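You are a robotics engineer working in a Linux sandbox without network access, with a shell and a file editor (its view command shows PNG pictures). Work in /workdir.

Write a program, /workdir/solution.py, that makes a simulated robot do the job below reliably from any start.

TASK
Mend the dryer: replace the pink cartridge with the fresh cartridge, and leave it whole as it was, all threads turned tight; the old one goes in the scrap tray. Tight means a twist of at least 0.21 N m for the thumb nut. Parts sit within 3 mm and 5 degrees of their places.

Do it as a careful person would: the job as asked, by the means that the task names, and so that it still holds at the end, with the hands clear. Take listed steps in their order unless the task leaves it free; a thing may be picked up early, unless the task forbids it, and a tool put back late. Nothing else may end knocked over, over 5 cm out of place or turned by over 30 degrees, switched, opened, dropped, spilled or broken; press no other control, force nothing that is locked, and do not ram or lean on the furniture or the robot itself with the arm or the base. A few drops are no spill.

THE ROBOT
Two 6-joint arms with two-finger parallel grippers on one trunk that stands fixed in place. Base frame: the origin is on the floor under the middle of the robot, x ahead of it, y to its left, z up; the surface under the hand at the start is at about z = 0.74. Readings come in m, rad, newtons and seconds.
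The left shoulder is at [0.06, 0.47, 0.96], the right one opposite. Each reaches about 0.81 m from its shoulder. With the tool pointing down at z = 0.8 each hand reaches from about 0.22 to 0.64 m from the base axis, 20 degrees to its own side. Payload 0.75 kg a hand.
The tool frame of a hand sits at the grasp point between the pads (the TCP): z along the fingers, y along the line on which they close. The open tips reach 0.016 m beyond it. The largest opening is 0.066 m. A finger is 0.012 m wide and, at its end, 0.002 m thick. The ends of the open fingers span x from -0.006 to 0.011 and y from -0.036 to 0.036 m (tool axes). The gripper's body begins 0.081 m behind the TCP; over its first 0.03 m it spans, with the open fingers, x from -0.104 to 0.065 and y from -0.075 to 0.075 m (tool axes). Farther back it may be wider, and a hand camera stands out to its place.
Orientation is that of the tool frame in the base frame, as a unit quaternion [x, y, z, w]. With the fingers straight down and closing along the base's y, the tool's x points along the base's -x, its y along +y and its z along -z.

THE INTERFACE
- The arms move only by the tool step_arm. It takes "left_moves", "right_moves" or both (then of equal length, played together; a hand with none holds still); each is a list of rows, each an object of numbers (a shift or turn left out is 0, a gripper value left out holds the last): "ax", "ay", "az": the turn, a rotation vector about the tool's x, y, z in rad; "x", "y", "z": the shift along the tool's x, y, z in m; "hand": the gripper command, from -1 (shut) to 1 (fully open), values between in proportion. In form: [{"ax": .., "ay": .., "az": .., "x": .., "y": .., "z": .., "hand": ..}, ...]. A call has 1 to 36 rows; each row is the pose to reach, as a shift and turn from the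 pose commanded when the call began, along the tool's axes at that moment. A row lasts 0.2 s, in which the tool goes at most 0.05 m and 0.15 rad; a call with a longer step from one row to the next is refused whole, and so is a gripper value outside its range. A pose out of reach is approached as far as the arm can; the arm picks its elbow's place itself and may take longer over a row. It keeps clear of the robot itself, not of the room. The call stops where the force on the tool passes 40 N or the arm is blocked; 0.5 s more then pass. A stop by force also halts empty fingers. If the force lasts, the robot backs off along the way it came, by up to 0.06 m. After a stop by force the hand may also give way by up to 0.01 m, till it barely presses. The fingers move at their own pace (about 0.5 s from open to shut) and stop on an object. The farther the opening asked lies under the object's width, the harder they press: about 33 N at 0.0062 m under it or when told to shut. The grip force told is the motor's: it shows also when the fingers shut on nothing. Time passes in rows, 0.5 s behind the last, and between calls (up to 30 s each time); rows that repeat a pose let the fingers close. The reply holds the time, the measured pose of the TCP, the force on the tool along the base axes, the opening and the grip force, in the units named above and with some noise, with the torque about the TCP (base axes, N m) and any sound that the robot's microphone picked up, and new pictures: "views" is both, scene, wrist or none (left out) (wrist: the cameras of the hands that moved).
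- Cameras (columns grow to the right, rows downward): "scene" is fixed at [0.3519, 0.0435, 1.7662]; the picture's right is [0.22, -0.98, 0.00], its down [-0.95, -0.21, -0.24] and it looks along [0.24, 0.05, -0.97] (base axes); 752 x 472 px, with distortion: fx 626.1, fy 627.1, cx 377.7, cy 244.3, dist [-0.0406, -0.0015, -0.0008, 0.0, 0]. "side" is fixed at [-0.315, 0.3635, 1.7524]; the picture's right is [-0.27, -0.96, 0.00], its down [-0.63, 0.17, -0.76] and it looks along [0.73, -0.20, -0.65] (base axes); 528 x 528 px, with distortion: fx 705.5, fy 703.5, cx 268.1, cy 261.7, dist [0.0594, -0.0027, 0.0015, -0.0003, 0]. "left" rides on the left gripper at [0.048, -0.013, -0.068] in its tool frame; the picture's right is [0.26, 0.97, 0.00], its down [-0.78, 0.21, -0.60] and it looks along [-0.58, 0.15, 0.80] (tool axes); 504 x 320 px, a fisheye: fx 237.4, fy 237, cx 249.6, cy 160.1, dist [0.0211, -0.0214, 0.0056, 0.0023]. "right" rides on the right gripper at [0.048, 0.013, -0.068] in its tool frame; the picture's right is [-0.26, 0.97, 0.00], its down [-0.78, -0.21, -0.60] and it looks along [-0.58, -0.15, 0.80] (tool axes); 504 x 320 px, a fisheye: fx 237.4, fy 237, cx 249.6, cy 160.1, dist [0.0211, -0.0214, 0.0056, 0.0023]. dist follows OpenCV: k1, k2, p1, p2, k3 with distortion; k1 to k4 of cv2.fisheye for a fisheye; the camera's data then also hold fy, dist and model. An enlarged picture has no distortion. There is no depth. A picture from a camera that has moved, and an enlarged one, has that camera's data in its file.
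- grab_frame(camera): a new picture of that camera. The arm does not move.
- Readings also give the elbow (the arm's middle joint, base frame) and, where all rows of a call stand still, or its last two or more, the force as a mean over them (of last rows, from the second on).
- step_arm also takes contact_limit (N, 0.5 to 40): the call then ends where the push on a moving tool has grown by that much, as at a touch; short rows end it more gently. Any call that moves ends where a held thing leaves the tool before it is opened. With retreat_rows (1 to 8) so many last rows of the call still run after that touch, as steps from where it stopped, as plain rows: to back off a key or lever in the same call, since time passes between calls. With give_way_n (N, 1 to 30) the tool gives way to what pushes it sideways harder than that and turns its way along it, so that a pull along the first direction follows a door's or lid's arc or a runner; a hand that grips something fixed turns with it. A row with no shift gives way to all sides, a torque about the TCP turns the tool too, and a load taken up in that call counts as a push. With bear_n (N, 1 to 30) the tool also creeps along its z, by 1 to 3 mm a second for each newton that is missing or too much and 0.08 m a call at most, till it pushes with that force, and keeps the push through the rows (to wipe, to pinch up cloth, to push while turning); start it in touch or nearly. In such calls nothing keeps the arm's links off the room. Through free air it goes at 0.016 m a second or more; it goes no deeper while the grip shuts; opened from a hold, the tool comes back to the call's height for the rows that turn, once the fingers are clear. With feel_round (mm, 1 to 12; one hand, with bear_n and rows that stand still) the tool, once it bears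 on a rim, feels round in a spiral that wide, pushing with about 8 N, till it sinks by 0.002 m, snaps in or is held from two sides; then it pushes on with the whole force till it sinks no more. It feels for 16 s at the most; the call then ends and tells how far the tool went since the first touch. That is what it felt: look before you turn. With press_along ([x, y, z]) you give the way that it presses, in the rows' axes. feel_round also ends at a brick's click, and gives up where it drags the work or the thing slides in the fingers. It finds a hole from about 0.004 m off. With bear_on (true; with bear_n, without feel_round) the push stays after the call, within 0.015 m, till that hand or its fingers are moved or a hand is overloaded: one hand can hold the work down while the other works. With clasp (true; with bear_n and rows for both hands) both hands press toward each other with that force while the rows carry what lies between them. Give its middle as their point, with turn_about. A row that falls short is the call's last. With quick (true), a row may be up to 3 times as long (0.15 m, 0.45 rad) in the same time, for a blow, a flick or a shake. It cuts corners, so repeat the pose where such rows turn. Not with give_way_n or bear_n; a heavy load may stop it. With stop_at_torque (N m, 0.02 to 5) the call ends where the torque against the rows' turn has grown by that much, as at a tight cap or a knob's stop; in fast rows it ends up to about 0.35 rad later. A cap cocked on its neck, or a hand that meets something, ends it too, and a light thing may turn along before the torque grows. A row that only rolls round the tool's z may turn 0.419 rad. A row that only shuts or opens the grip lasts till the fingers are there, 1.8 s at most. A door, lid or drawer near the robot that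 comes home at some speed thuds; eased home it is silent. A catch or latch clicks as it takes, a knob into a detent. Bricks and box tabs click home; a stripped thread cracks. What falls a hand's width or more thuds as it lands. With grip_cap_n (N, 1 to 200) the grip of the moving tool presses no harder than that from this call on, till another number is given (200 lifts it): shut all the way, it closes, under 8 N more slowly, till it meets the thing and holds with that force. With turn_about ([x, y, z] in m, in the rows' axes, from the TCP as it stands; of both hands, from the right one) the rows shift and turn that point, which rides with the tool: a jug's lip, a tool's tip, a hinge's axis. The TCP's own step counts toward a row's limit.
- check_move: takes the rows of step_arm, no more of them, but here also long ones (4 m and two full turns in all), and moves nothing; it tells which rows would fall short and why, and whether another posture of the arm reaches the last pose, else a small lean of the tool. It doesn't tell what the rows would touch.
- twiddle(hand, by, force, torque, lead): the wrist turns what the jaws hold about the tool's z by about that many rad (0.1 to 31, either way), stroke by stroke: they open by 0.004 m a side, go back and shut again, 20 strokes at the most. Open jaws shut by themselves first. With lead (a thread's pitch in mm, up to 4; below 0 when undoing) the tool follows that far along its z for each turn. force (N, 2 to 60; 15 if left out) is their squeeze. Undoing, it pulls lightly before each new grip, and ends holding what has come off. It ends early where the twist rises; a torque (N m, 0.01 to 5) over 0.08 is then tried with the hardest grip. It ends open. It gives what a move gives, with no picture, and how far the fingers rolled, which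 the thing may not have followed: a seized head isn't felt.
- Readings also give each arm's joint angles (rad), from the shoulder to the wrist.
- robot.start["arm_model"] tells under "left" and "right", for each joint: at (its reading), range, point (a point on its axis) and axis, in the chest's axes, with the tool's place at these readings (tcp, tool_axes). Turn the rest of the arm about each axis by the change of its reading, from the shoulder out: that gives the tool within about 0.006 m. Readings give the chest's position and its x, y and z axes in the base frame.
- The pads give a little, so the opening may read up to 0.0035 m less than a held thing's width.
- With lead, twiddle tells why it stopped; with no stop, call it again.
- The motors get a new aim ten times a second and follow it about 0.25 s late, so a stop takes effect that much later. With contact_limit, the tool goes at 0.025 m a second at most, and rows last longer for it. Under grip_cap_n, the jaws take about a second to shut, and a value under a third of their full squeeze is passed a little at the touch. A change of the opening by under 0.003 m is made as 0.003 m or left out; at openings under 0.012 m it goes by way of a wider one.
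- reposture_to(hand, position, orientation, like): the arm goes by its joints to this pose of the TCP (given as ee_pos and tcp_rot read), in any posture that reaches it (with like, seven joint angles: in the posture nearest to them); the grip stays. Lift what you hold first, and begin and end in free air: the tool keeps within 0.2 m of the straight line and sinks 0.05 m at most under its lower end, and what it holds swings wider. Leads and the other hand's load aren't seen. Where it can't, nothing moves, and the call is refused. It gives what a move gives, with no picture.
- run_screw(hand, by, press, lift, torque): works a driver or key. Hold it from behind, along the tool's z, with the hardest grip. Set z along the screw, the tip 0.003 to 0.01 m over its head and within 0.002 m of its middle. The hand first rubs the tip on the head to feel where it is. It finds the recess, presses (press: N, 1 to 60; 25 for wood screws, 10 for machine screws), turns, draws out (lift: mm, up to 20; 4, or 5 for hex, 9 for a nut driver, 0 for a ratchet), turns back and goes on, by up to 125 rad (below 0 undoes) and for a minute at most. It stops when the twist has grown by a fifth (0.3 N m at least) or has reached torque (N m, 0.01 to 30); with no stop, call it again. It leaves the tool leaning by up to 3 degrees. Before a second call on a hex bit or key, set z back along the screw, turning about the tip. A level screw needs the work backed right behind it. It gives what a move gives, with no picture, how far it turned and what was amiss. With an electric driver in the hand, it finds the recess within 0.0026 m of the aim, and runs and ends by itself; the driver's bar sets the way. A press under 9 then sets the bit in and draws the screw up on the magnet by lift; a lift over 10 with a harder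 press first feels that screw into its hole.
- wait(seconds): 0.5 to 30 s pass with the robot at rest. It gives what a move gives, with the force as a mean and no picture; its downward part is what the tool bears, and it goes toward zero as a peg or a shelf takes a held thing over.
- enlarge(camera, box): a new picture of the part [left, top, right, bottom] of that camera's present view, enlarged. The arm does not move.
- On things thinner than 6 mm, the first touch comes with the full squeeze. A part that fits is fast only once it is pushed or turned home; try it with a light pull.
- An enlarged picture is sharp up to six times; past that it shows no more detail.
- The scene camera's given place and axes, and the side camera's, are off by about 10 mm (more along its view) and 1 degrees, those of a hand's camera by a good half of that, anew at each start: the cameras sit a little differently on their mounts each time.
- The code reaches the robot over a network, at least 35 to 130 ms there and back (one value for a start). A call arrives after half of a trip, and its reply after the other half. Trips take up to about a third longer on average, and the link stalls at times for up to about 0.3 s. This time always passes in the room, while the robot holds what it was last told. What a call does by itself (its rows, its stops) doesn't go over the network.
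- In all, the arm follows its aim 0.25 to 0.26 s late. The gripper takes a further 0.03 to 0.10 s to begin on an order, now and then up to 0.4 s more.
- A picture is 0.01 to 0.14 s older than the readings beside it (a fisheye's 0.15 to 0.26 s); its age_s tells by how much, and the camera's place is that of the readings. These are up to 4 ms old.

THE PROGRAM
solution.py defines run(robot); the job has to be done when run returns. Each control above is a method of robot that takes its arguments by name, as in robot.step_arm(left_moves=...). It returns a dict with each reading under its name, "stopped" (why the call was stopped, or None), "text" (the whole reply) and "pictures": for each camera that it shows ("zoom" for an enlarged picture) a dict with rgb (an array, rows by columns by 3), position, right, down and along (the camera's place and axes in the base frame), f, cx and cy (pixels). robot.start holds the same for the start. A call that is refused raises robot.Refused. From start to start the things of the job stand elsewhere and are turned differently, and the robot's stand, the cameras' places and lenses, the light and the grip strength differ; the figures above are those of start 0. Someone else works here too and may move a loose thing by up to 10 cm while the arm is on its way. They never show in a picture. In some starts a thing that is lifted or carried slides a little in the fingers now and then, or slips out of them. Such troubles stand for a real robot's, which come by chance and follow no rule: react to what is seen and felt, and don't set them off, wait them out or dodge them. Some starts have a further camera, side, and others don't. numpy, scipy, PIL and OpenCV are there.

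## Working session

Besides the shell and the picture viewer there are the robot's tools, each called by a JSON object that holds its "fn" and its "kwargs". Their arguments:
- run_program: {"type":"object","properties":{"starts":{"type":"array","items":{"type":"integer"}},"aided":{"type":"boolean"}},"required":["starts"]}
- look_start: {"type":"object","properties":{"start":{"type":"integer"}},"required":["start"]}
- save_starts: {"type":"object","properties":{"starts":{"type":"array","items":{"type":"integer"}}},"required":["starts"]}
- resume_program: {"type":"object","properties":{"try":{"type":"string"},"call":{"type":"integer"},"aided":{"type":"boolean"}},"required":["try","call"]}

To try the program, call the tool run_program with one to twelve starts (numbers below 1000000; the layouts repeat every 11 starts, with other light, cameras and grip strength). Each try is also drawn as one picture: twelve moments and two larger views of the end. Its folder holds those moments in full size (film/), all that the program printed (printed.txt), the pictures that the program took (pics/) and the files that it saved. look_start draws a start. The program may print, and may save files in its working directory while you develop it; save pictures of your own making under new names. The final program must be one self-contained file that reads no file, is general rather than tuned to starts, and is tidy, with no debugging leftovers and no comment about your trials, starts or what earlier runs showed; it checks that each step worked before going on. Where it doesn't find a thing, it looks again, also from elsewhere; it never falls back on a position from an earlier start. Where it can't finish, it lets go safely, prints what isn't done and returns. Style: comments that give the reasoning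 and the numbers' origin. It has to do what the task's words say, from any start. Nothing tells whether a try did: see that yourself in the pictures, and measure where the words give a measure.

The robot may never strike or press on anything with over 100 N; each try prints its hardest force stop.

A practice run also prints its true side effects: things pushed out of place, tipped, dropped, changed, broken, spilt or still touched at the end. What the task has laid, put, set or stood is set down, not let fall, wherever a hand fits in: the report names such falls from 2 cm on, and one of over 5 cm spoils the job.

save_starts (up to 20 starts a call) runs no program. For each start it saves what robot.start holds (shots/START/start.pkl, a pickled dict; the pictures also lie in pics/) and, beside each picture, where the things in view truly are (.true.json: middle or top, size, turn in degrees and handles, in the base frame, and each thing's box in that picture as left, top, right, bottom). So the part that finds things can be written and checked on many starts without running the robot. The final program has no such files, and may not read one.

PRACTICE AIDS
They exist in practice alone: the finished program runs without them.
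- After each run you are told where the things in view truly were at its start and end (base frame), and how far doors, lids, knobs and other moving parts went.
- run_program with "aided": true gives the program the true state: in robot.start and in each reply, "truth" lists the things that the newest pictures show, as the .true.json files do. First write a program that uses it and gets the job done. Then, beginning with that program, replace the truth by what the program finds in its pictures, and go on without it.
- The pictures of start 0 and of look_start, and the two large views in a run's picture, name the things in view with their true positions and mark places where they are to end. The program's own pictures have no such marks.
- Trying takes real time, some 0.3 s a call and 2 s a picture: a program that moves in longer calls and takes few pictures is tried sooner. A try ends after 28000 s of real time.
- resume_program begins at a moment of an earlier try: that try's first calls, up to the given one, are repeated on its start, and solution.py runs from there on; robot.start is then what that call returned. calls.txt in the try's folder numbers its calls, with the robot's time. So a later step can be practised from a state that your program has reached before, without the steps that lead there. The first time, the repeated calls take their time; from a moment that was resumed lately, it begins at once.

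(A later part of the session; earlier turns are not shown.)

{"fn": "run_program", "kwargs": {"starts": [0], "aided": true}}

```text
start 0: the program ran to its end; ended at 5 s after 8 calls; force stops 0; side effects: none; picture: runs/002_start0/film.png
truly, at the start (base frame, m): fresh cartridge middle [0.66, 0.149, 0.777], turned 43.0 degrees; clear jacket middle [0.556, 0.229, 0.809], turned -45.0 degrees; dryer lid middle [0.556, 0.229, 0.862], turned -45.0 degrees; thumb nut middle [0.556, 0.229, 0.884], turned -45.0 degrees; pink cartridge middle [0.556, 0.229, 0.808], turned -45.0 degrees; gel tray top [0.602, -0.074, 0.744], turned -33.0 degrees; leaflet middle [0.773, 0.352, 0.873], turned -54.0 degrees; safety goggles middle [0.45, 0.731, 0.777], turned -30.0 degrees
truly, at the end (base frame, m): fresh cartridge middle [0.66, 0.149, 0.777], turned 43.0 degrees; clear jacket middle [0.556, 0.229, 0.809], turned -45.0 degrees; dryer lid middle [0.556, 0.229, 0.862], turned -45.0 degrees; thumb nut middle [0.556, 0.229, 0.884], turned -45.0 degrees; pink cartridge middle [0.556, 0.229, 0.808], turned -45.0 degrees; gel tray top [0.602, -0.074, 0.744], turned -33.0 degrees; leaflet middle [0.773, 0.352, 0.873], turned -54.0 degrees; scrap tray middle [0.602, -0.074, 0.757], turned -33.0 degrees
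251.8, 'age_s': 0.193, 'rgb': (504, 504, 3)}
clock: 4.7
left_ee_pos: [0.5339, 0.2308, 0.9503]
left_tcp_rot: [0.002, 1.0, 0.005, -0.011]
left_ft_force: [-3.5, 1.4, 1.1]
left_mean force: [-6.35, 3.54, -0.96]
left_ft_torque: [0.09, 0.07, -0.05]
left_finger_gap: 0.0
left_gripper_force: 24.8
left_joint angles: [0.468, 0.686, 0.0, 0.901, 0.002, 1.583, 0.463]
left_elbow: [0.2709, 0.3638, 1.1542]
right_ee_pos: [0.2821, -0.0606, 1.0913]
right_tcp_rot: [-0.004, 1.0, -0.009, -0.005]
right_ft_force: [-0.5, -2.7, -1.8]
right_mean force: [-1.11, -1.87, -1.18]
right_ft_torque: [0.05, -0.01, 0.02]
right_finger_gap: 0.066
right_gripper_force: 0.0
right_joint angles: [1.073, 0.443, 0.0, 0.84, 0.002, 1.881, 1.065]
right_elbow: [0.147, -0.3098, 1.206]
left joints allow a turn about the tool's z of: [3.491, -2.443]
chest position: [0.0001, 0.0001, 0.9601]
chest axes: [[1.0, 0.0, 0.0], [0.0, 1.0, 0.0], [0.0, 0.0, 1.0]]
{'stopped': None, 'text': 'left hand would fall short: row 1 (row 1: the arm is stretched; short by 0.011 m and 0.0 rad; no clear posture reaches the last pose from here; it does with the tool turned by [0.0, -0.524, 0.0] rad about the base axes)', 'left hand would fall short': 'row 1 (row 1: the arm is stretched; short by 0.011 m and 0.0 rad; no clear posture reaches the last pose from here; it does with the tool turned by [0.0, -0.524, 0.0] rad about the base axes)', 'truth': [{'name': 'fresh cartridge', 'centre': [0.66, 0.149, 0.777], 'size': [0.04, 0.038, 0.075], 'yaw': 43.0, 'tilt': 0, 'foot_top_z': [0.74, 0.815]}, {'name': 'clear jacket', 'centre': [0.556, 0.229, 0.809], 'size': [0.056, 0.055, 0.09], 'yaw': -45.0, 'tilt': 0, 'foot_top_z': [0.764, 0.854]}, {'name': 'dryer lid', 'centre': [0.556, 0.229, 0.862], 'size': [0.058, 0.058, 0.028], 'yaw': -45.0, 'tilt': 0, 'foot_top_z':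 [0.848, 0.876]}, {'name': 'thumb nut', 'centre': [0.556, 0.229, 0.884], 'size': [0.032, 0.032, 0.016], 'yaw': -45.0, 'tilt': 0, 'foot_top_z': [0.876, 0.892]}, {'name': 'pink cartridge', 'centre': [0.556, 0.229, 0.808], 'size': [0.04, 0.038, 0.075], 'yaw': -45.0, 'tilt': 0, 'foot_top_z': [0.771, 0.846]}, {'name': 'gel tray', 'top': [0.602, -0.074, 0.744], 'size': [0.124, 0.114], 'yaw': -33.0}, {'name': 'leaflet', 'centre': [0.773, 0.352, 0.873], 'size': [0.42, 0.193, 0.265], 'yaw': -54.0, 'tilt': 0, 'foot_top_z': [0.74, 1.005]}, {'name': 'scrap tray', 'centre': [0.602, -0.074, 0.757], 'size': [0.13, 0.12, 0.035], 'yaw': -33.0, 'tilt': 0, 'foot_top_z': [0.74, 0.775]}], 'pictures': {}}
```

```bash
cd /workdir; ls -R runs/002_start0 | head -60; cut -c1-600 runs/002_start0/printed.txt | head -70; cat runs/002_start0/calls.txt | cut -c1-200
```

```text
runs/002_start0:
calls.txt
film
film.png
pics
printed.txt
solution.py

runs/002_start0/film:
00_0s.png
01_0s.png
02_0s.png
03_3s.png
04_3s.png
05_3s.png
06_3s.png
07_3s.png
08_3s.png
09_5s.png
10_5s.png
11_5s.png

runs/002_start0/pics:
000_left.json
000_left.png
000_right.json
000_right.png
000_scene.json
000_scene.png
000_side.json
000_side.png
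001_zoom.json
001_zoom.png
002_zoom.json
002_zoom.png
003_zoom.json
003_zoom.png
004_left.json
004_left.png
004_scene.json
004_scene.png
005_zoom.json
005_zoom.png
006_zoom.json
006_zoom.png
007_left.json
007_left.png
/workdir/runs/002_start0 ['.link', 'solution.py', 'printed.txt', 'pics']
['Refused', 'start']
{'stopped': None, 'clock': 0.0, 'left_ee_pos': [0.4345, 0.3988, 1.0638], 'left_tcp_rot': [0.0, 1.0, 0.003, -0.01], 'left_ft_force': [-0.5, -0.2, 0.9], 'left_ft_torque': [-0.02, 0.0, 0.04], 'left_finger_gap': 0.066, 'left_gripper_force': 0.1, 'left_joint angles': [0.19, 0.087, 0.0, 1.45, -0.002, 1.625, 0.187], 'left_elbow': [0.1441, 0.4541, 1.2541], 'right_ee_pos': [0.2819, -0.0605, 1.0912], 'right_tcp_rot': [-0.004, 1.0, -0.009, -0.005], 'right_ft_force': [-0.6, 0.9, -0.1], 'right_ft_torque': [0.03, -0.02, 0.02], 'right_finger_gap': 0.066, 'right_gripper_force': 0.0, 'right_joint angles': [1.0
2.09 times; it has an f, cx and cy of its own
{'position': array([0.3519, 0.0435, 1.7662]), 'right': array([ 0.2191, -0.9757,  0.    ]), 'down': array([-0.9466, -0.2125, -0.2424]), 'along': array([ 0.2365,  0.0531, -0.9702]), 'f': 1310.7, 'cx': 663.6, 'cy': 518.1, 'age_s': 0.027, 'rgb': (472, 752, 3)}
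{'position': array([0.3519, 0.0435, 1.7662]), 'right': array([ 0.2191, -0.9757,  0.    ]), 'down': array([-0.9466, -0.2125, -0.2424]), 'along': array([ 0.2365,  0.0531, -0.9702]), 'f': 2362.2, 'cx': 565.7, 'cy': 261.3, 'age_s': 0.053, 'rgb': (472, 752, 3)}
{'position': array([-0.315 ,  0.3635,  1.7524]), 'right': array([-0.2685, -0.9633,  0.    ]), 'down': array([-0.627 ,  0.1747, -0.7592]), 'along': array([ 0.7313, -0.2038, -0.6509]), 'f': 3386.5, 'cx': 470.4, 'cy': -111.9, 'age_s': 0.053, 'rgb': (528, 528, 3)}
clock: 3.1
left_ee_pos: [0.5336, 0.2314, 0.9506]
left_tcp_rot: [0.002, 1.0, 0.006, -0.011]
left_ft_force: [-12.1, 6.2, -3.6]
left_ft_torque: [0.02, -0.08, -0.1]
left_finger_gap: 0.066
left_gripper_force: 0.1
left_joint angles: [0.466, 0.682, 0.0, 0.904, 0.0, 1.581, 0.463]
left_elbow: [0.2699, 0.3642, 1.1548]
right_ee_pos: [0.282, -0.0607, 1.0912]
right_tcp_rot: [-0.004, 1.0, -0.009, -0.005]
right_ft_force: [-0.7, -1.6, -1.5]
right_ft_torque: [0.08, 0.01, -0.01]
right_finger_gap: 0.066
right_gripper_force: 0.1
right_joint angles: [1.073, 0.442, 0.0, 0.84, 0.002, 1.881, 1.065]
right_elbow: [0.147, -0.3098, 1.206]
left joints allow a turn about the tool's z of: [3.491, -2.443]
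chest position: [0.0001, 0.0001, 0.9601]
chest axes: [[1.0, 0.0, 0.0], [0.0, 1.0, 0.0], [0.0, 0.0, 1.0]]
dict_keys(['stopped', 'text', 'clock', 'left_ee_pos', 'left_tcp_rot', 'left_ft_force', 'left_ft_torque', 'left_finger_gap', 'left_gripper_force', 'left_joint angles', 'left_elbow', 'right_ee_pos', 'right_tcp_rot', 'right_ft_force', 'right_ft_torque', 'right_finger_gap', 'right_gripper_force', 'right_joint angles', 'right_elbow', "left joints allow a turn about the tool's z of", 'chest position', 'chest axes', 'truth', 'pictures'])
[{'name': 'fresh cartridge', 'centre': [0.66, 0.149, 0.777], 'size': [0.04, 0.038, 0.075], 'yaw': 43.0, 'tilt': 0, 'foot_top_z': [0.74, 0.815]}, {'name': 'clear jacket', 'centre': [0.556, 0.229, 0.809], 'size': [0.056, 0.055, 0.09], 'yaw': -45.0, 'tilt': 0, 'foot_top_z': [0.764, 0.854]}, {'name': 'dryer lid', 'centre': [0.556, 0.229, 0.862], 'size': [0.058, 0.058, 0.028], 'yaw': -45.0, 'tilt': 0, 'foot_top_z': [0.848, 0.876]}, {'name': 'thumb nut', 'centre': [0.556, 0.229, 0.884], 'size': [0.032, 0.032, 0.016], 'yaw': -45.0, 'tilt': 0, 'foot_top_z': [0.876, 0.892]}, {'name': 'pink cartridge', 
{'position': array([0.4877, 0.2184, 1.0188]), 'right': array([-0.2513,  0.9677,  0.0187]), 'down': array([0.7894, 0.1937, 0.5825]), 'along': array([ 0.5601,  0.1612, -0.8126]), 'f': 397.5, 'cx': 250.9, 'cy': 362.4, 'age_s': 0.177, 'rgb': (504, 504, 3)}
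{'position': array([0.4877, 0.2184, 1.0187]), 'right': array([-0.2513,  0.9677,  0.0187]), 'down': array([0.7894, 0.1937, 0.5825]), 'along': array([ 0.5601,  0.1612, -0.8126]), 'f': 117.5, 'cx': 251.8, 'cy': 251.8, 'age_s': 0.193, 'rgb': (504, 504, 3)}
clock: 4.7
left_ee_pos: [0.5339, 0.2308, 0.9503]
left_tcp_rot: [0.002, 1.0, 0.005, -0.011]
left_ft_force: [-3.5, 1.4, 1.1]
left_mean force: [-6.35, 3.54, -0.96]
left_ft_torque: [0.09, 0.07, -0.05]
left_finger_gap: 0.0
left_gripper_force: 24.8
left_joint angles: [0.468, 0.686, 0.0, 0.901, 0.002, 1.583, 0.463]
left_elbow: [0.2709, 0.3638, 1.1542]
right_ee_pos: [0.2821, -0.0606, 1.0913]
right_tcp_rot: [-0.004, 1.0, -0.009, -0.005]
right_ft_force: [-0.5, -2.7, -1.8]
right_mean force: [-1.11, -1.87, -1.18]
right_ft_torque: [0.05, -0.01, 0.02]
right_finger_gap: 0.066
right_gripper_force: 0.0
right_joint angles: [1.073, 0.443, 0.0, 0.84, 0.002, 1.881, 1.065]
right_elbow: [0.147, -0.3098, 1.206]
left joints allow a turn about the tool's z of: [3.491, -2.443]
chest position: [0.0001, 0.0001, 0.9601]
chest axes: [[1.0, 0.0, 0.0], [0.0, 1.0, 0.0], [0.0, 0.0, 1.0]]
{'stopped': None, 'text': 'left hand would fall short: row 1 (row 1: the arm is stretched; short by 0.011 m and 0.0 rad; no clear posture reaches the last pose from here; it does with the tool turned by [0.0, -0.524, 0.0] rad about the base axes)', 'left hand would fall short': 'row 1 (row 1: the arm is stretched; short by 0.011 m and 0.0 rad; no clear posture reaches the last pose from here; it does with the tool turned by [0.0, -0.524, 0.0] rad about the base axes)', 'truth': [{'name': 'fresh cartridge', 'centre': [0.66, 0.149, 0.777], 'size': [0.04, 0.038, 0.075], 'yaw': 43.0, 'tilt': 0, 'f
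1 0.1 s enlarge
2 0.3 s enlarge
3 0.5 s enlarge
4 3.1 s step_arm
5 3.3 s enlarge
6 3.4 s enlarge
7 4.7 s step_arm
8 4.8 s check_move
```

View /workdir/runs/002_start0/pics/001_zoom.png

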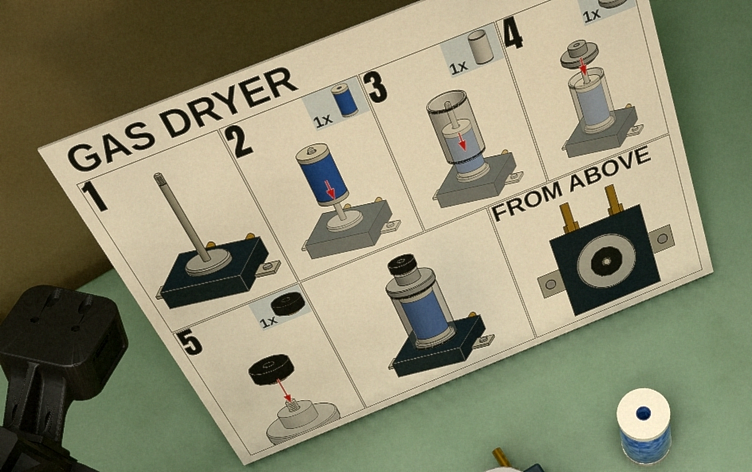

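```bash
cd /workdir; cat > dev/mos.py <<'EOF'
import sys
from PIL import Image, ImageDraw
def mos(out, files, cols=3, w=None):
    ims=[Image.open(f).convert('RGB') for f in files]
    if w: ims=[i.resize((w,int(i.height*w/i.width)),Image.LANCZOS) for i in ims]
    W=max(i.width for i in ims); H=max(i.height for i in ims)
    rows=(len(ims)+cols-1)//cols
    M=Image.new('RGB',(W*min(cols,len(ims)),H*rows))
    for k,(i,f) in enumerate(zip(ims,files)):
        ImageDraw.Draw(i).text((3,3),'/'.join(f.split('/')[-3:]).replace('pics/',''),fill=(255,0,255))
        M.paste(i,((k%cols)*W,(k//cols)*H))
    M.save(out)
if __name__=='__main__':
    cols=int(sys.argv[1]); w=int(sys.argv[2])
    mos('/workdir/pics/m.png',sys.argv[3:],cols,w or None)
EOF
cd runs/002_start0/pics; python3 /workdir/dev/mos.py 3 0 002_zoom.png 003_zoom.png 004_left.png 005_zoom.png 006_zoom.png 007_left.png
```

```text
(no output)
```

View /workdir/pics/m.png

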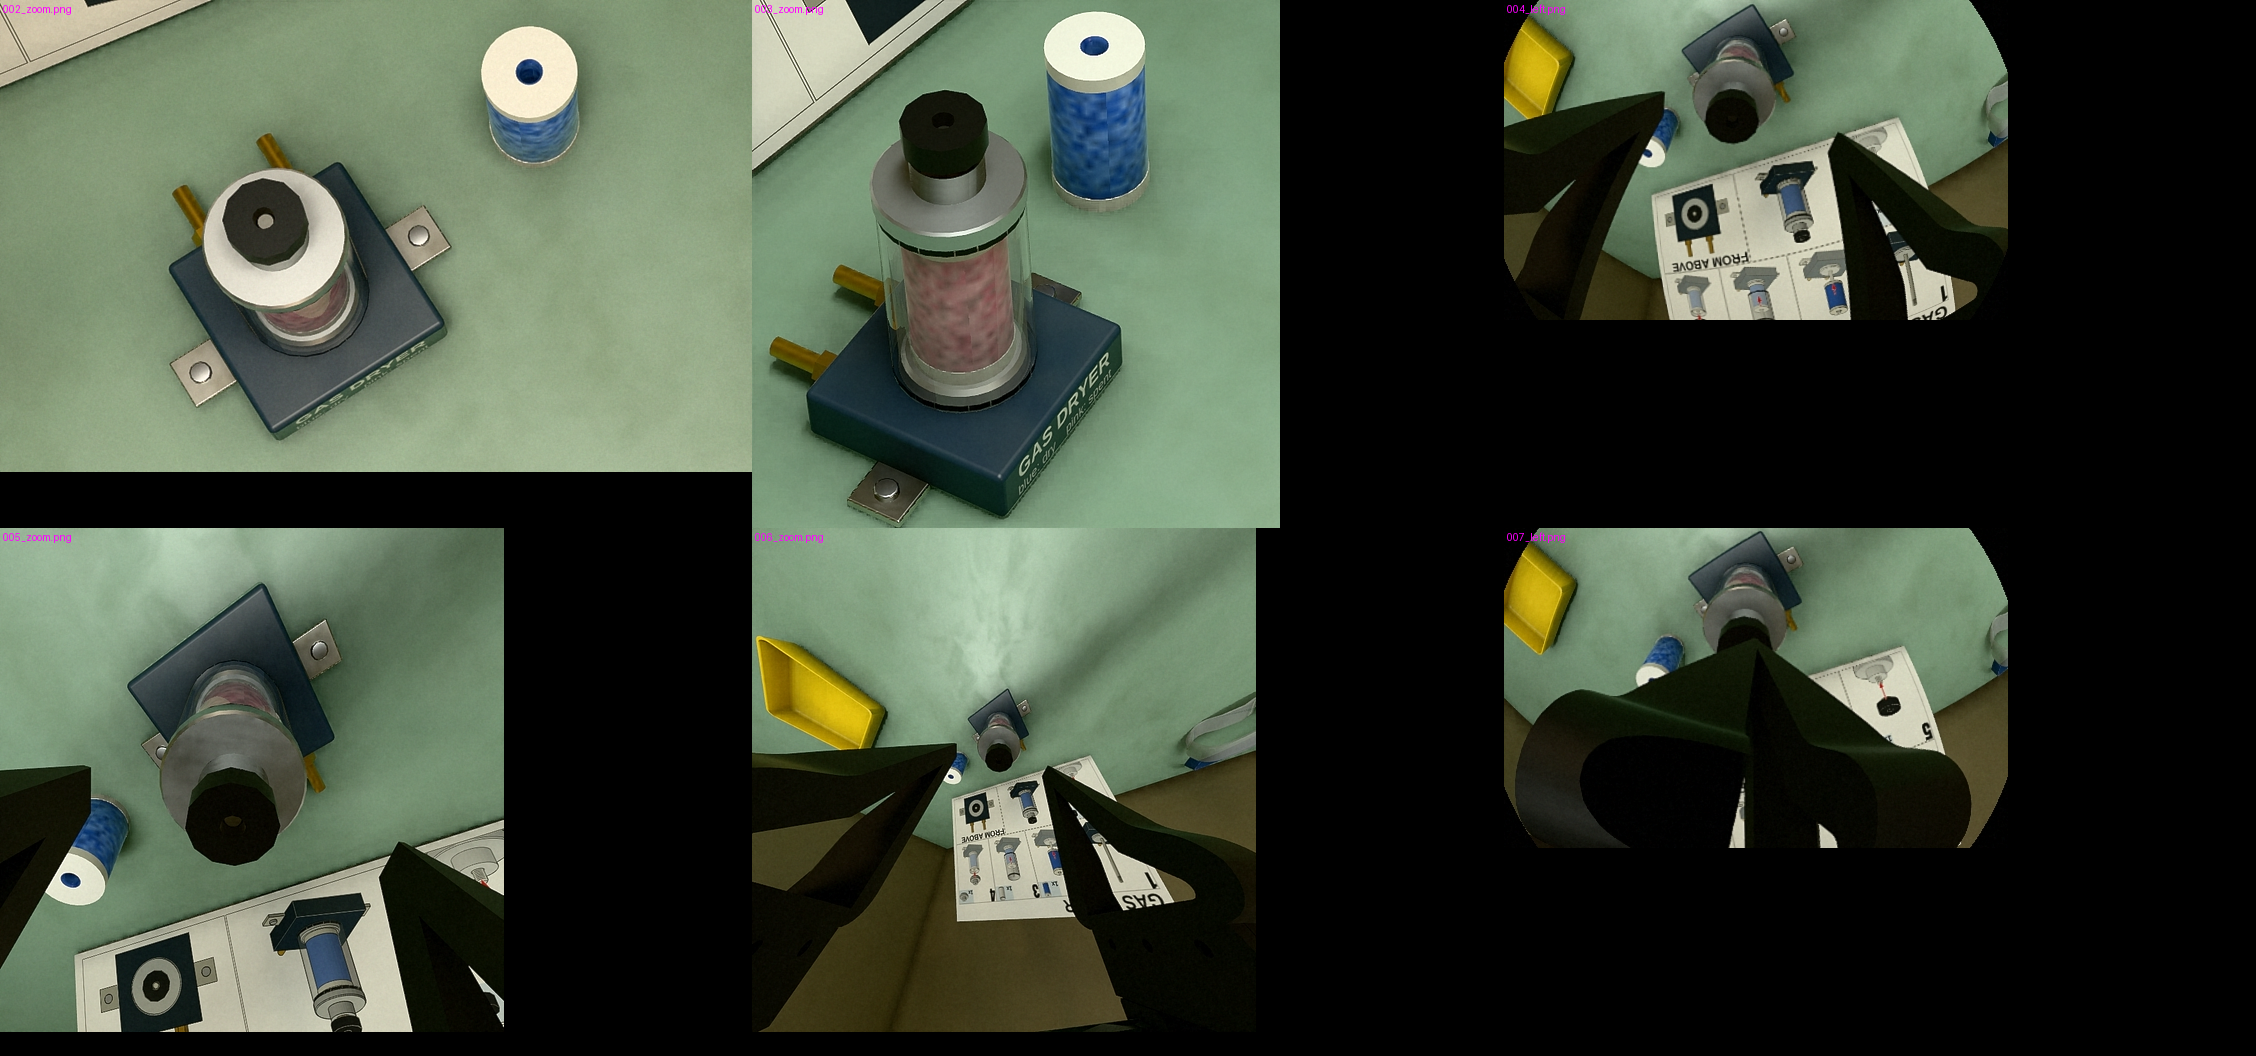

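```bash
cd /workdir; cat > dev/base.py <<'EOF'
import numpy as np, os, pickle, time, cv2
from scipy.spatial.transform import Rotation as Rot
np.set_printoptions(precision=4, suppress=True, linewidth=160)

class Rec:
    """development wrapper: keeps every reply (without pixels) in log.pkl"""
    def __init__(s, robot):
        s.r = robot; s.start = robot.start; s.Refused = robot.Refused; s.n = 0; s.log = []; s.tag = ''
        s._add('start', {}, robot.start)
    def _add(s, name, kw, rep):
        d = {k: v for k, v in rep.items() if k != 'pictures'}
        d['pictures'] = {c: {k: v for k, v in p.items() if k != 'rgb'} for c, p in rep.get('pictures', {}).items()}
        s.log.append(dict(n=s.n, name=name, kw=kw, rep=d, tag=s.tag))
    def save(s):
        pickle.dump(s.log, open('log.pkl', 'wb'))
    def __getattr__(s, name):
        f = getattr(s.r, name)
        def g(**kw):
            s.n += 1
            rep = f(**kw)
            s._add(name, kw, rep)
            return rep
        return g

def T(R=np.eye(3), p=(0, 0, 0)):
    M = np.eye(4); M[:3, :3] = R; M[:3, 3] = p; return M
def tool_rot(yaw, lean=0.0):
    return (Rot.from_euler('z', yaw) * Rot.from_euler('y', np.pi - lean)).as_matrix()

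class Arm:
    def __init__(s, robot, side):
        s.robot = robot; s.side = side; s.rep = robot.start
    def get(s, k): return s.rep[s.side + '_' + k]
    @property
    def pose(s): return T(Rot.from_quat(s.get('tcp_rot')).as_matrix(), s.get('ee_pos'))
    def rows(s, goal, step=0.03, turn=0.12, hold=0):
        D = np.linalg.inv(s.pose) @ goal
        rv = Rot.from_matrix(D[:3, :3]).as_rotvec(); p = D[:3, 3]
        n = max(1, int(np.ceil(max(np.linalg.norm(p) / step, np.linalg.norm(rv) / turn))))
        return [dict(zip(('x', 'y', 'z', 'ax', 'ay', 'az'), map(float, np.r_[p, rv] * min(i, n) / n))) for i in range(1, n + 1 + hold)]
    def step(s, rows, **kw):
        s.rep = s.robot.step_arm(**{s.side + '_moves': rows}, **kw); return s.rep
    def go(s, goal, step=0.03, hold=0, **kw):
        return s.step(s.rows(goal, step, hold=hold), **kw)
    def err(s, goal):
        return (s.pose[:3, 3] - goal[:3, 3]) * 1000, np.degrees(Rot.from_matrix(s.pose[:3, :3] @ goal[:3, :3].T).as_rotvec())
def truth(rep, name):
    return next((t for t in rep.get('truth', []) if t['name'] == name), None)
EOF
cat > dev/e1.py <<'EOF'
def run(robot):
    robot = Rec(robot)
    try: main(robot)
    finally: robot.save()
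def main(robot):
    L = Arm(robot, 'left')
    c = np.array(truth(robot.start, 'thumb nut')['centre'])
    yaw = np.arctan2(c[1] - 0.47, c[0] - 0.06); u = np.array([np.cos(yaw), np.sin(yaw), 0]); v = np.array([-u[1], u[0], 0]); z = np.array([0, 0, 1.])
    def shot():
        L.rep = robot.wait(seconds=0.5)
        robot.enlarge(camera='left', box=[130, 20, 370, 200])
    for back, side, up, dy, lean in [(0.06, 0, 0.09, 0, 0), (0.03, 0, 0.07, 0, 0), (0.0, 0, 0.07, 0, 0), (0.0, 0, 0.04, 0, 0), (0.0, 0, 0.04, 0.8, 0), (0.0, 0, 0.04, -0.8, 0), (0.0, 0, 0.04, 0, 0),
                                     (0.06, 0.04, 0.05, 0, 0), (0.06, -0.04, 0.05, 0, 0), (0.06, 0, 0.04, 0, 0.3), (0.08, 0, 0.0, 0, 0.0), (0.12, 0, 0.03, 0, 0.0)]:
        G = T(tool_rot(yaw + dy, lean), c - back * u + side * v + up * z)
        L.go(G); print('first', *L.err(G)); 
        for k in range(2):
            L.go(G); print('   again', *L.err(G), L.get('ft_force'))
        shot()
    G = T(tool_rot(yaw), c + 0.06 * z - 0.02 * u)
    L.go(G); L.go(G)
    for ax in 'xyz':
        for sg in (1, -1):
            for k in range(6):
                p0 = L.pose
                L.step([{ax: sg * 0.001}])
                D = np.linalg.inv(p0) @ L.pose
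                print(ax, sg, D[:3, 3] * 1000, np.degrees(Rot.from_matrix(D[:3, :3]).as_rotvec()), L.get('ft_force'))
            shot()
EOF
cat dev/base.py dev/e1.py > solution.py
```

```text
(no output)
```

{"fn": "run_program", "kwargs": {"starts": [0,3], "aided": true}}

```text
start 0: the program ran to its end; ended at 95 s after 110 calls; force stops 0; side effects: none; picture: runs/003_start0/film.png
truly, at the start (base frame, m): fresh cartridge middle [0.66, 0.149, 0.777], turned 43.0 degrees; clear jacket middle [0.556, 0.229, 0.809], turned -45.0 degrees; dryer lid middle [0.556, 0.229, 0.862], turned -45.0 degrees; thumb nut middle [0.556, 0.229, 0.884], turned -45.0 degrees; pink cartridge middle [0.556, 0.229, 0.808], turned -45.0 degrees; gel tray top [0.602, -0.074, 0.744], turned -33.0 degrees; leaflet middle [0.773, 0.352, 0.873], turned -54.0 degrees; safety goggles middle [0.45, 0.731, 0.777], turned -30.0 degrees
truly, at the end (base frame, m): fresh cartridge middle [0.66, 0.149, 0.777], turned 43.0 degrees; clear jacket middle [0.556, 0.229, 0.809], turned -45.0 degrees; dryer lid middle [0.556, 0.229, 0.862], turned -45.0 degrees; thumb nut middle [0.556, 0.229, 0.884], turned -45.0 degrees; pink cartridge middle [0.556, 0.229, 0.808], turned -45.0 degrees; gel tray top [0.602, -0.074, 0.744], turned -33.0 degrees; leaflet middle [0.773, 0.352, 0.873], turned -54.0 degrees; scrap tray middle [0.602, -0.074, 0.757], turned -33.0 degrees
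3.0, -2.8]
   again [-1.0664  0.3564  0.9   ] [ 0.2491  0.0603 -0.2122] [7.6, -3.2, -1.3]
x 1 [ 0.0393  0.5359 -0.3021] [ 0.0258  0.1117 -0.0002] [-11.9, 5.1, -2.5]
x 1 [-0.0021  0.2236 -0.001 ] [ 0. -0.  0.] [-3.8, 1.5, 0.0]
x 1 [-0.0909  0.0482  0.9997] [ 0. -0.  0.] [7.5, -3.6, 2.4]
x 1 [0.1336 0.0464 0.0999] [ 0. -0.  0.] [6.7, -3.5, 1.9]
x 1 [ 1.428  -0.0166  3.3016] [ 0.0774  0.3351 -0.0007] [10.2, -6.0, 1.6]
x 1 [0.0432 0.0904 0.0998] [-0. -0.  0.] [9.8, -5.5, 1.8]
x -1 [ 0.0439  0.0899 -0.0002] [-0. -0.  0.] [9.5, -4.7, 1.5]
x -1 [ 0.2243  0.0016 -0.0985] [ 0.0258  0.1117 -0.0002] [-1.9, 1.1, -2.7]
x -1 [-0.1699  0.5251 -1.6048] [ 0. -0.  0.] [-9.4, 3.5, -3.2]
x -1 [-0.9188 -0.112  -2.2076] [-0.0516 -0.2234  0.0005] [-11.0, 4.0, -3.4]
x -1 [-1.1979  0.0226 -2.0061] [ 0.0601 -0.2492  0.0008] [-12.7, 5.3, -2.3]
x -1 [-1.2952 -0.1504 -0.5998] [-0. -0. -0.] [-12.9, 6.1, -1.8]
y 1 [-0.1358  0.177  -0.1012] [-0. -0. -0.] [-12.7, 5.5, -2.0]
y 1 [-0.8132  0.8432  0.1942] [-0. -0. -0.] [-12.9, 6.2, -2.8]
y 1 [-0.2805  1.2508  0.192 ] [-0. -0. -0.] [-3.9, 2.2, -0.6]
y 1 [-0.1092  2.0568  0.087 ] [-0.0002 -0.0005 -0.1374] [-1.1, -1.1, 1.1]
y 1 [-0.0054  0.4478  0.0972] [-0.1115  0.0261  0.1373] [-1.3, -0.2, 1.0]
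y 1 [0.0373 0.7611 0.0967] [ 0.1117 -0.0258  0.0001] [-0.3, -0.3, 0.9]
y -1 [-0.1798  0.0883  0.0993] [ 0.0856 -0.1378 -0.1369] [1.1, -1.2, 1.6]
y -1 [0.0438 0.0907 0.0992] [ 0. -0.  0.] [0.9, -2.0, 1.5]
y -1 [-0.09    0.0436 -0.0002] [ 0. -0.  0.] [-4.4, 1.6, 0.0]
y -1 [-0.0435 -0.0892  0.1008] [ 0. -0.  0.] [3.5, -1.0, 1.7]
y -1 [ 0.0902 -0.0429  0.1002] [ 0. -0.  0.] [1.5, -0.8, 1.2]
y -1 [ 0.1796 -0.0888 -0.1996] [ 0. -0.  0.] [-4.4, 2.9, -0.1]
z 1 [ 0.046  -0.1337  0.001 ] [0. 0. 0.] [-0.4, 0.5, 2.2]
z 1 [-0.5807 -0.0495  0.1014] [-0.0258 -0.1117  0.0005] [2.8, 0.2, 1.6]
z 1 [ 0.503  -0.1103  2.599 ] [ 0.0258  0.1117 -0.0005] [6.6, -2.3, 2.1]
z 1 [-0.0437 -0.0891  0.1008] [0. 0. 0.] [-2.5, 1.2, 0.6]
z 1 [-0.9379 -0.0969  0.2025] [-0.0516 -0.2234  0.0009] [3.1, -1.1, 3.0]
z 1 [ 0.0471 -0.1323  0.2007] [-0.  0.  0.] [3.6, 0.1, 2.6]
z -1 [ 0.0471 -0.1323  0.2007] [-0.  0.  0.] [-1.1, 1.3, 0.9]
z -1 [ 0.2203  0.2244 -0.2028] [ 0.0258  0.1117 -0.0005] [-2.9, 2.0, 0.2]
z -1 [ 0.4037 -0.0848  0.0991] [ 0.0258  0.1117 -0.0005] [-1.9, 1.0, -0.5]
z -1 [ 0.8068 -0.1704  0.0999] [-0.0601  0.2492 -0.0009] [-6.1, 4.4, -2.2]
z -1 [ 0.4932 -0.1294  0.0021] [ 0.0258  0.1117 -0.0003] [-9.0, 5.1, -2.7]
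z -1 [ 0.0004 -0.0007 -0.1   ] [ 0. -0.  0.] [-8.9, 4.2, -2.4]

start 3: the program ran to its end; ended at 86 s after 110 calls; force stops 0; side effects: none; picture: runs/003_start3/film.png
truly, at the start (base frame, m): fresh cartridge middle [0.384, 0.252, 0.777], turned -173.0 degrees; clear jacket middle [0.45, 0.334, 0.809], turned -45.0 degrees; dryer lid middle [0.45, 0.334, 0.862], turned -45.0 degrees; thumb nut middle [0.45, 0.334, 0.884], turned -45.0 degrees; pink cartridge middle [0.45, 0.334, 0.808], turned -45.0 degrees; gel tray top [0.346, 0.027, 0.744], turned -31.0 degrees; leaflet middle [0.581, 0.511, 0.873], turned -30.0 degrees
truly, at the end (base frame, m): fresh cartridge middle [0.384, 0.252, 0.777], turned -173.0 degrees; clear jacket middle [0.45, 0.334, 0.809], turned -45.0 degrees; dryer lid middle [0.45, 0.334, 0.862], turned -45.0 degrees; thumb nut middle [0.45, 0.334, 0.884], turned -45.0 degrees; pink cartridge middle [0.45, 0.334, 0.808], turned -45.0 degrees; gel tray top [0.346, 0.027, 0.744], turned -31.0 degrees; leaflet middle [0.581, 0.511, 0.873], turned -30.0 degrees; scrap tray middle [0.346, 0.027, 0.757], turned -31.0 degrees
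  0.226  -0.5856] [5.3, -1.8, -1.8]
   again [-0.6918  0.2874 -0.2   ] [-0.0191 -0.113  -0.1144] [6.2, -3.0, 0.2]
x 1 [-0.0326 -0.0939 -0.1006] [ 0.113  -0.0191  0.0001] [-2.2, 1.0, -0.7]
x 1 [0. 0. 0.] [-0. -0. -0.] [-2.9, 0.8, -0.3]
x 1 [-0.0944  0.0329 -0.0001] [-0. -0. -0.] [0.2, -0.2, 0.6]
x 1 [ 0.0942 -0.0333  0.1001] [-0. -0. -0.] [2.8, -0.6, 1.7]
x 1 [1.4208 0.1327 1.6042] [-0.0747  0.2451  0.0003] [6.2, -1.7, 0.1]
x 1 [ 0.8765 -0.2064  0.9051] [0.0383 0.2259 0.0007] [7.4, -2.0, -0.3]
x -1 [ 0.0945 -0.0327  0.0009] [-0.  0. -0.] [3.7, -1.0, -0.5]
x -1 [-0.0934  0.0332 -0.1009] [-0.  0. -0.] [-0.6, 0.1, -1.4]
x -1 [-0.  0.  0.] [ 0.094  -0.132   0.0002] [-3.8, 0.7, -1.6]
x -1 [-0.8473 -0.0194 -0.8073] [-0.019  -0.113  -0.0002] [-5.8, 1.3, -2.6]
x -1 [-0.1883  0.0658 -0.101 ] [-0. -0.  0.] [-5.8, 2.1, -1.0]
x -1 [-1.4118  0.1791 -1.4088] [-0.019  -0.113  -0.0002] [-6.8, 2.9, -1.5]
y 1 [-0.1272 -0.0617 -0.0008] [ 0.  0. -0.] [-5.8, 1.5, -0.5]
y 1 [-0.1525  0.4762  0.0009] [-0.0188 -0.1128 -0.1133] [-4.7, 1.1, -0.3]
y 1 [ 0.0039  0.3173 -0.2988] [0. 0. 0.] [-5.7, 1.5, -1.1]
y 1 [0.1391 1.3261 0.2052] [ 0.0192  0.1131 -0.1316] [-5.1, 0.6, -1.1]
y 1 [-0.0548  0.7614 -0.5978] [-0.0185 -0.1128 -0.1132] [-7.4, 1.1, -1.2]
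y 1 [-0.1251  0.2537  0.0006] [-0.  0.  0.] [-5.3, 0.9, 0.1]
y -1 [-0.0947  0.0322 -0.0001] [-0.  0.  0.] [-5.4, 0.8, -0.5]
y -1 [-0.4109  0.0339 -0.001 ] [-0.  0.  0.] [-2.7, 0.9, -0.1]
y -1 [-0.1894  0.0643 -0.0003] [-0.  0.  0.] [-3.7, 1.1, 1.2]
y -1 [-0.1268 -0.0625 -0.0006] [-0.  0.  0.] [-2.0, 1.3, 1.3]
y -1 [ 0. -0.  0.] [-0.  0.  0.] [-1.0, 1.3, -0.2]
y -1 [-0.0018 -0.3162 -0.0011] [ 0.0001  0.0002 -0.113 ] [-2.2, 1.4, 0.2]
z 1 [ 0.095  -0.0316 -0.0999] [ 0. -0. -0.] [-2.6, 1.8, 0.3]
z 1 [-0.8234 -0.2504  0.0969] [-0.0372 -0.2263  0.1126] [0.3, 0.3, 1.5]
z 1 [-0.4428 -0.0616  0.2003] [-0.0187 -0.113  -0.0002] [-0.9, 2.1, 2.2]
z 1 [-0.5689 -0.1247  0.3013] [ 0.0757 -0.2447 -0.0007] [0.9, 0.6, 2.3]
z 1 [0.7035 0.1829 0.8953] [0.0187 0.113  0.0001] [0.8, 0.7, 2.6]
z 1 [-0.3461 -0.0941  0.4017] [-0.  0. -0.] [1.4, 0.6, 2.7]
z -1 [ 0.0952 -0.0324  0.0994] [-0.  0. -0.] [-1.1, 2.4, 1.8]
z -1 [ 0.1899 -0.0646  0.0987] [0.0187 0.113  0.0001] [-1.5, 1.6, 0.6]
z -1 [ 0.1586  0.1575 -0.1002] [-0.0944  0.1317  0.0003] [-0.2, 1.2, 0.5]
z -1 [ 0.5677 -0.1916 -0.3016] [0.0373 0.226  0.0005] [-3.2, 1.8, -0.6]
z -1 [0.8851 0.1201 0.4028] [0.0187 0.113  0.0002] [-4.8, 1.0, -1.0]
z -1 [ 0.4114 -0.0336 -0.0982] [0.0187 0.113  0.0002] [-3.1, 1.8, -1.1]
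```

```bash
cd /workdir; head -24 runs/003_start0/printed.txt; cd runs/003_start0/pics; python3 /workdir/dev/mos.py 4 440 $(ls *zoom.png | head -12)
```

```text
first [-2.3332  3.0782  0.4   ] [0.2747 0.1719 0.6208]
   again [ 2.0668 -0.0218 -0.1   ] [ 0.3092 -0.1887  0.0369] [-10.5, 5.1, -3.2]
   again [ 1.8668 -0.3218 -0.2   ] [ 0.2234 -0.0514 -0.2122] [-0.7, 1.3, 0.7]
first [-2.6166 -0.7109  0.    ] [-0.3608 -0.0346 -0.2122]
   again [-0.3166 -1.6109  0.3   ] [-0.1977  0.1631 -0.2122] [-11.8, 6.1, -2.6]
   again [-0.2166 -1.7109  0.3   ] [-0.1977  0.1631 -0.2122] [-6.0, 3.6, -0.5]
first [-0.5 -0.1  0.8] [ 0.2234 -0.0514 -0.2122]
   again [ 0.8 -1.   0.2] [ 0.2234 -0.0514 -0.2122] [-15.2, 7.0, -4.1]
   again [ 1.2 -1.  -2.1] [ 0.1977 -0.1631 -0.2122] [5.4, -3.2, 3.0]
first [ 0.1 -0.3 -2.7] [ 0.1374  0.086  -0.1005]
   again [-0.5  1.  -4.9] [-0.1205  0.498   0.1486] [1.9, -1.3, -1.3]
   again [-1.6  1.3 -3.1] [0.0682 0.8073 0.1486] [-3.4, 0.9, -3.8]
first [2.6 1.7 0. ] [ 0.1723 -0.3186  0.2266]
   again [0.9 1.9 1.1] [0.3188 0.1724 0.4723] [-3.4, 2.6, -3.9]
   again [ 1.3 -1.   1.1] [-0.2058 -0.1524  0.2266] [14.6, -6.7, 0.9]
first [-1.2 -0.3 -1.3] [-0.0671 -0.0928  0.3029]
   again [-1.5 -0.4 -0.2] [-0.0928  0.0671 -0.2699] [-2.6, 1.5, -3.0]
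   again [-0.7 -0.7  2.8] [-0.0672 -0.0929 -0.43  ] [-5.9, 2.4, -3.1]
first [ 0.7 -0.1  4.9] [ 0.0089 -0.4723 -0.3238]
   again [ 1.1 -0.7  4.4] [-0.1542 -0.6703 -0.1005] [0.5, 0.2, 2.8]
   again [ 0.1 -1.4  1.2] [-0.1373 -0.0859  0.0369] [-4.1, 1.9, 1.3]
first [ -0.6144   1.4003 -10.6   ] [0.2826 1.228  0.6208]
   again [-0.6144  1.1003 -0.7   ] [-0.2491 -0.0603 -0.1005] [10.6, -4.2, -0.9]
   again [-1.4144  2.0003 -0.2   ] [-0.0603  0.2491 -0.2122] [0.1, 1.2, -3.5]
```

View /workdir/pics/m.png

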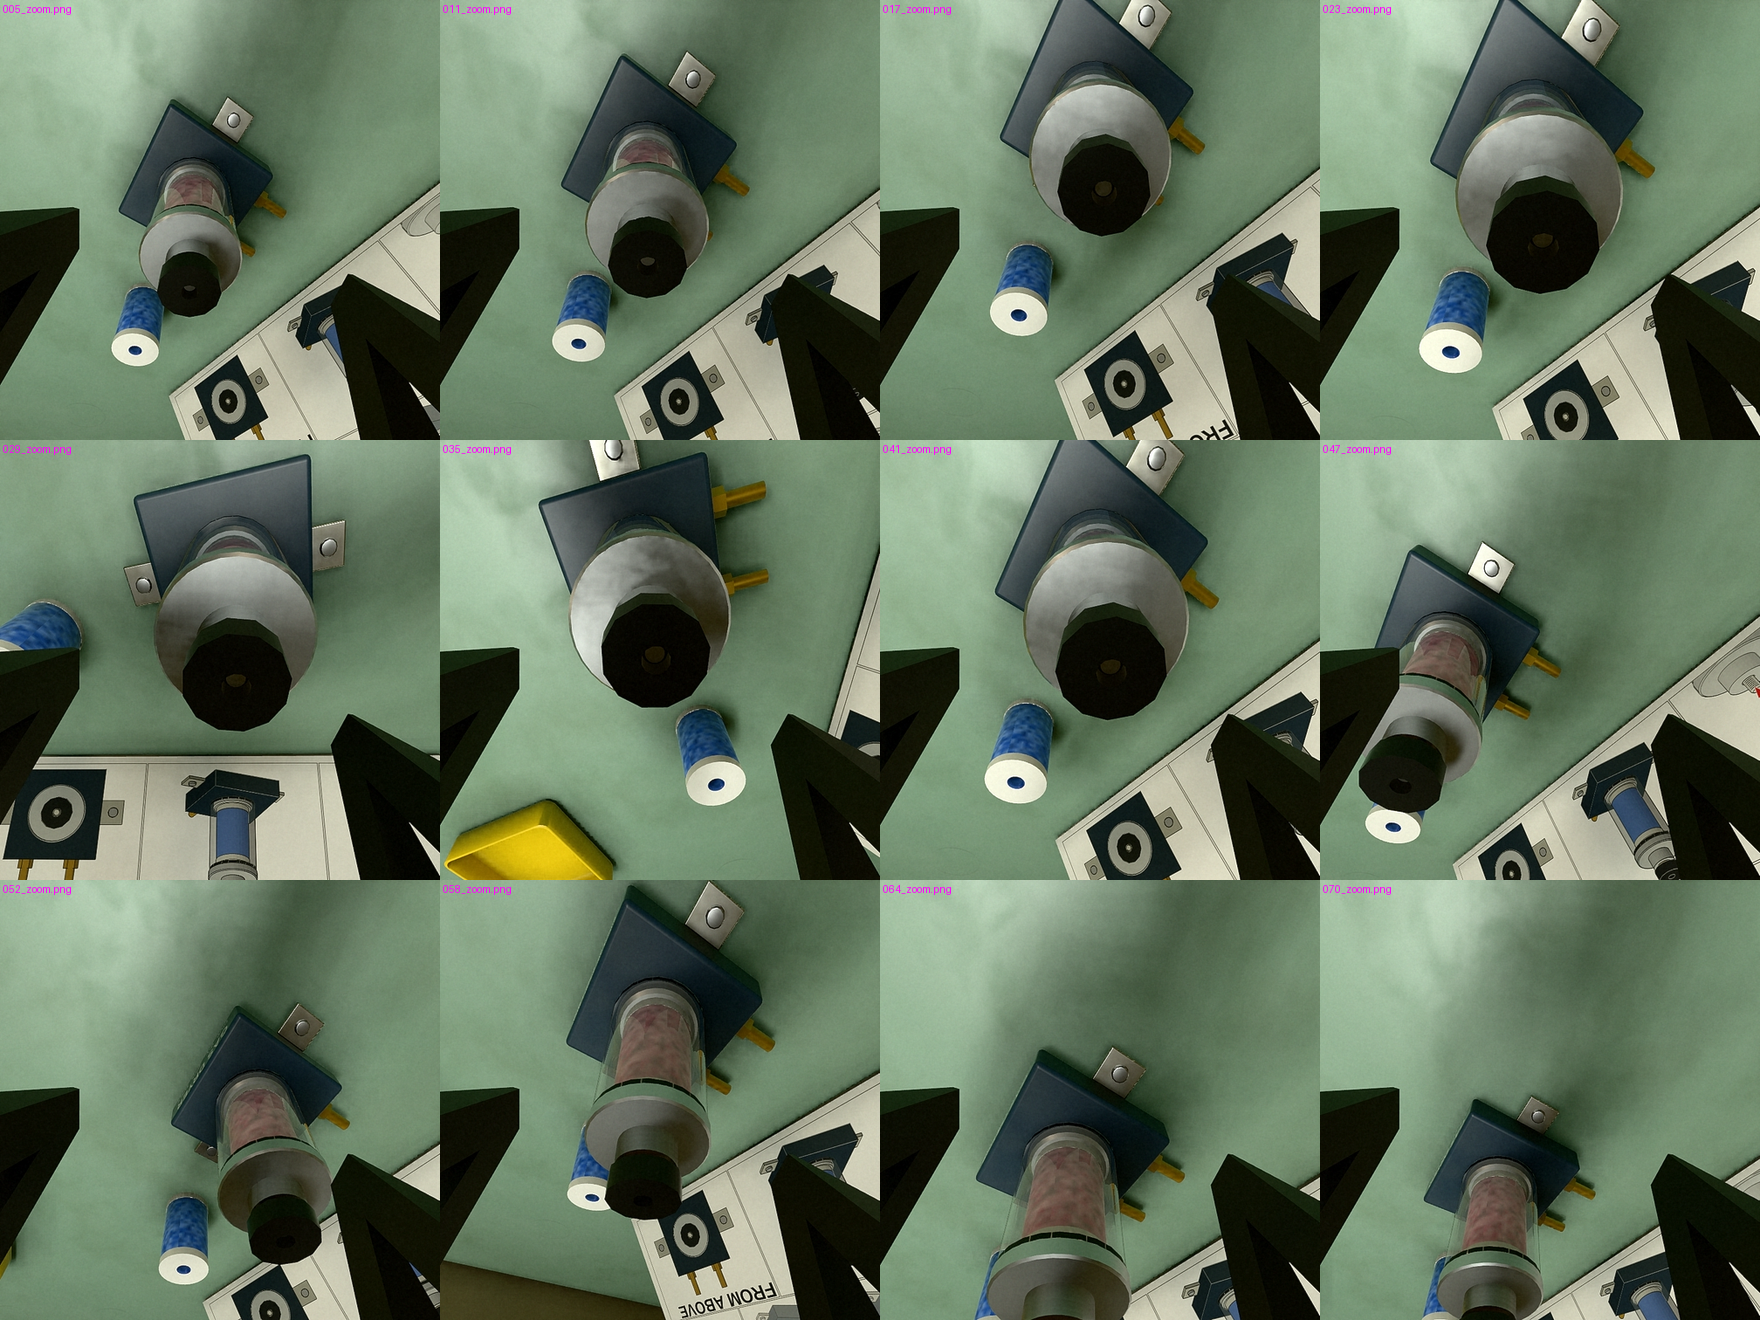

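```bash
cd /workdir; cat > dev/tools.py <<'EOF'
import numpy as np, json, pickle, cv2, glob, os
from PIL import Image
np.set_printoptions(precision=4, suppress=True, linewidth=170)
def loadpic(path):
    d = json.load(open(path[:-4] + '.json'))
    for k in ('position', 'right', 'down', 'along', 'dist'):
        if k in d: d[k] = np.array(d[k], float)
    d['rgb'] = np.array(Image.open(path).convert('RGB'))
    return d
def loadlog(run): return pickle.load(open(run + '/log.pkl', 'rb'))
def back(p, uv, z):
    d = p['along'] + p['right'] * (uv[0] - p['cx']) / p['f'] + p['down'] * (uv[1] - p['cy']) / p['f']
    return p['position'] + d * (z - p['position'][2]) / d[2]
def tile(ims, cols, out='/workdir/pics/m.png', w=None):
    if w: ims = [cv2.resize(i, (w, int(i.shape[0] * w / i.shape[1])), interpolation=cv2.INTER_AREA) for i in ims]
    H = max(i.shape[0] for i in ims); W = max(i.shape[1] for i in ims)
    rows = (len(ims) + cols - 1) // cols
    M = np.zeros((H * rows, W * min(cols, len(ims)), 3), np.uint8)
    for k, i in enumerate(ims):
        M[k // cols * H:k // cols * H + i.shape[0], k % cols * W:k % cols * W + i.shape[1]] = i
    Image.fromarray(M).save(out)
EOF
python3 -c "
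import sys; sys.path.insert(0,'dev')
from tools import *
p=loadpic('runs/002_start0/pics/002_zoom.png')
c=back(p,(265,221),0.892); print(c)
R=np.array([[1,-1],[1,1]])/np.sqrt(2)
pts={'c1':((168,266),.764),'c2':((339,160),.764),'c3':((448,325),.764),'c4':((275,433),.764),'b1':((201,372),.746),'b2':((419,236),.746),'t1':((170,365),.743),'t2':((198,406),.743),'t3':((425,206),.743),'t4':((451,246),.743),'n1':((180,189),.752),'n2':((264,137),.752),'lid':((274,238),.862)}
for k,(uv,z) in pts.items(): print(k, R@(back(p,uv,z)-c)[:2]*1000)
"

```

```text
[0.5553 0.2072 0.892 ]
c1 [-42.0752  43.1543]
c2 [45.9482 44.5492]
c3 [ 47.4626 -44.7953]
c4 [-40.2377 -45.4713]
b1 [-54.1119  -0.818 ]
b2 [59.2291  0.6099]
t1 [-64.1691   9.9908]
t2 [-62.9712 -12.5243]
t3 [69.035  11.8086]
t4 [ 69.1615 -10.2224]
n1 [-20.0144  74.574 ]
n2 [23.9584 75.3959]
lid [0.4273 1.0091]
```

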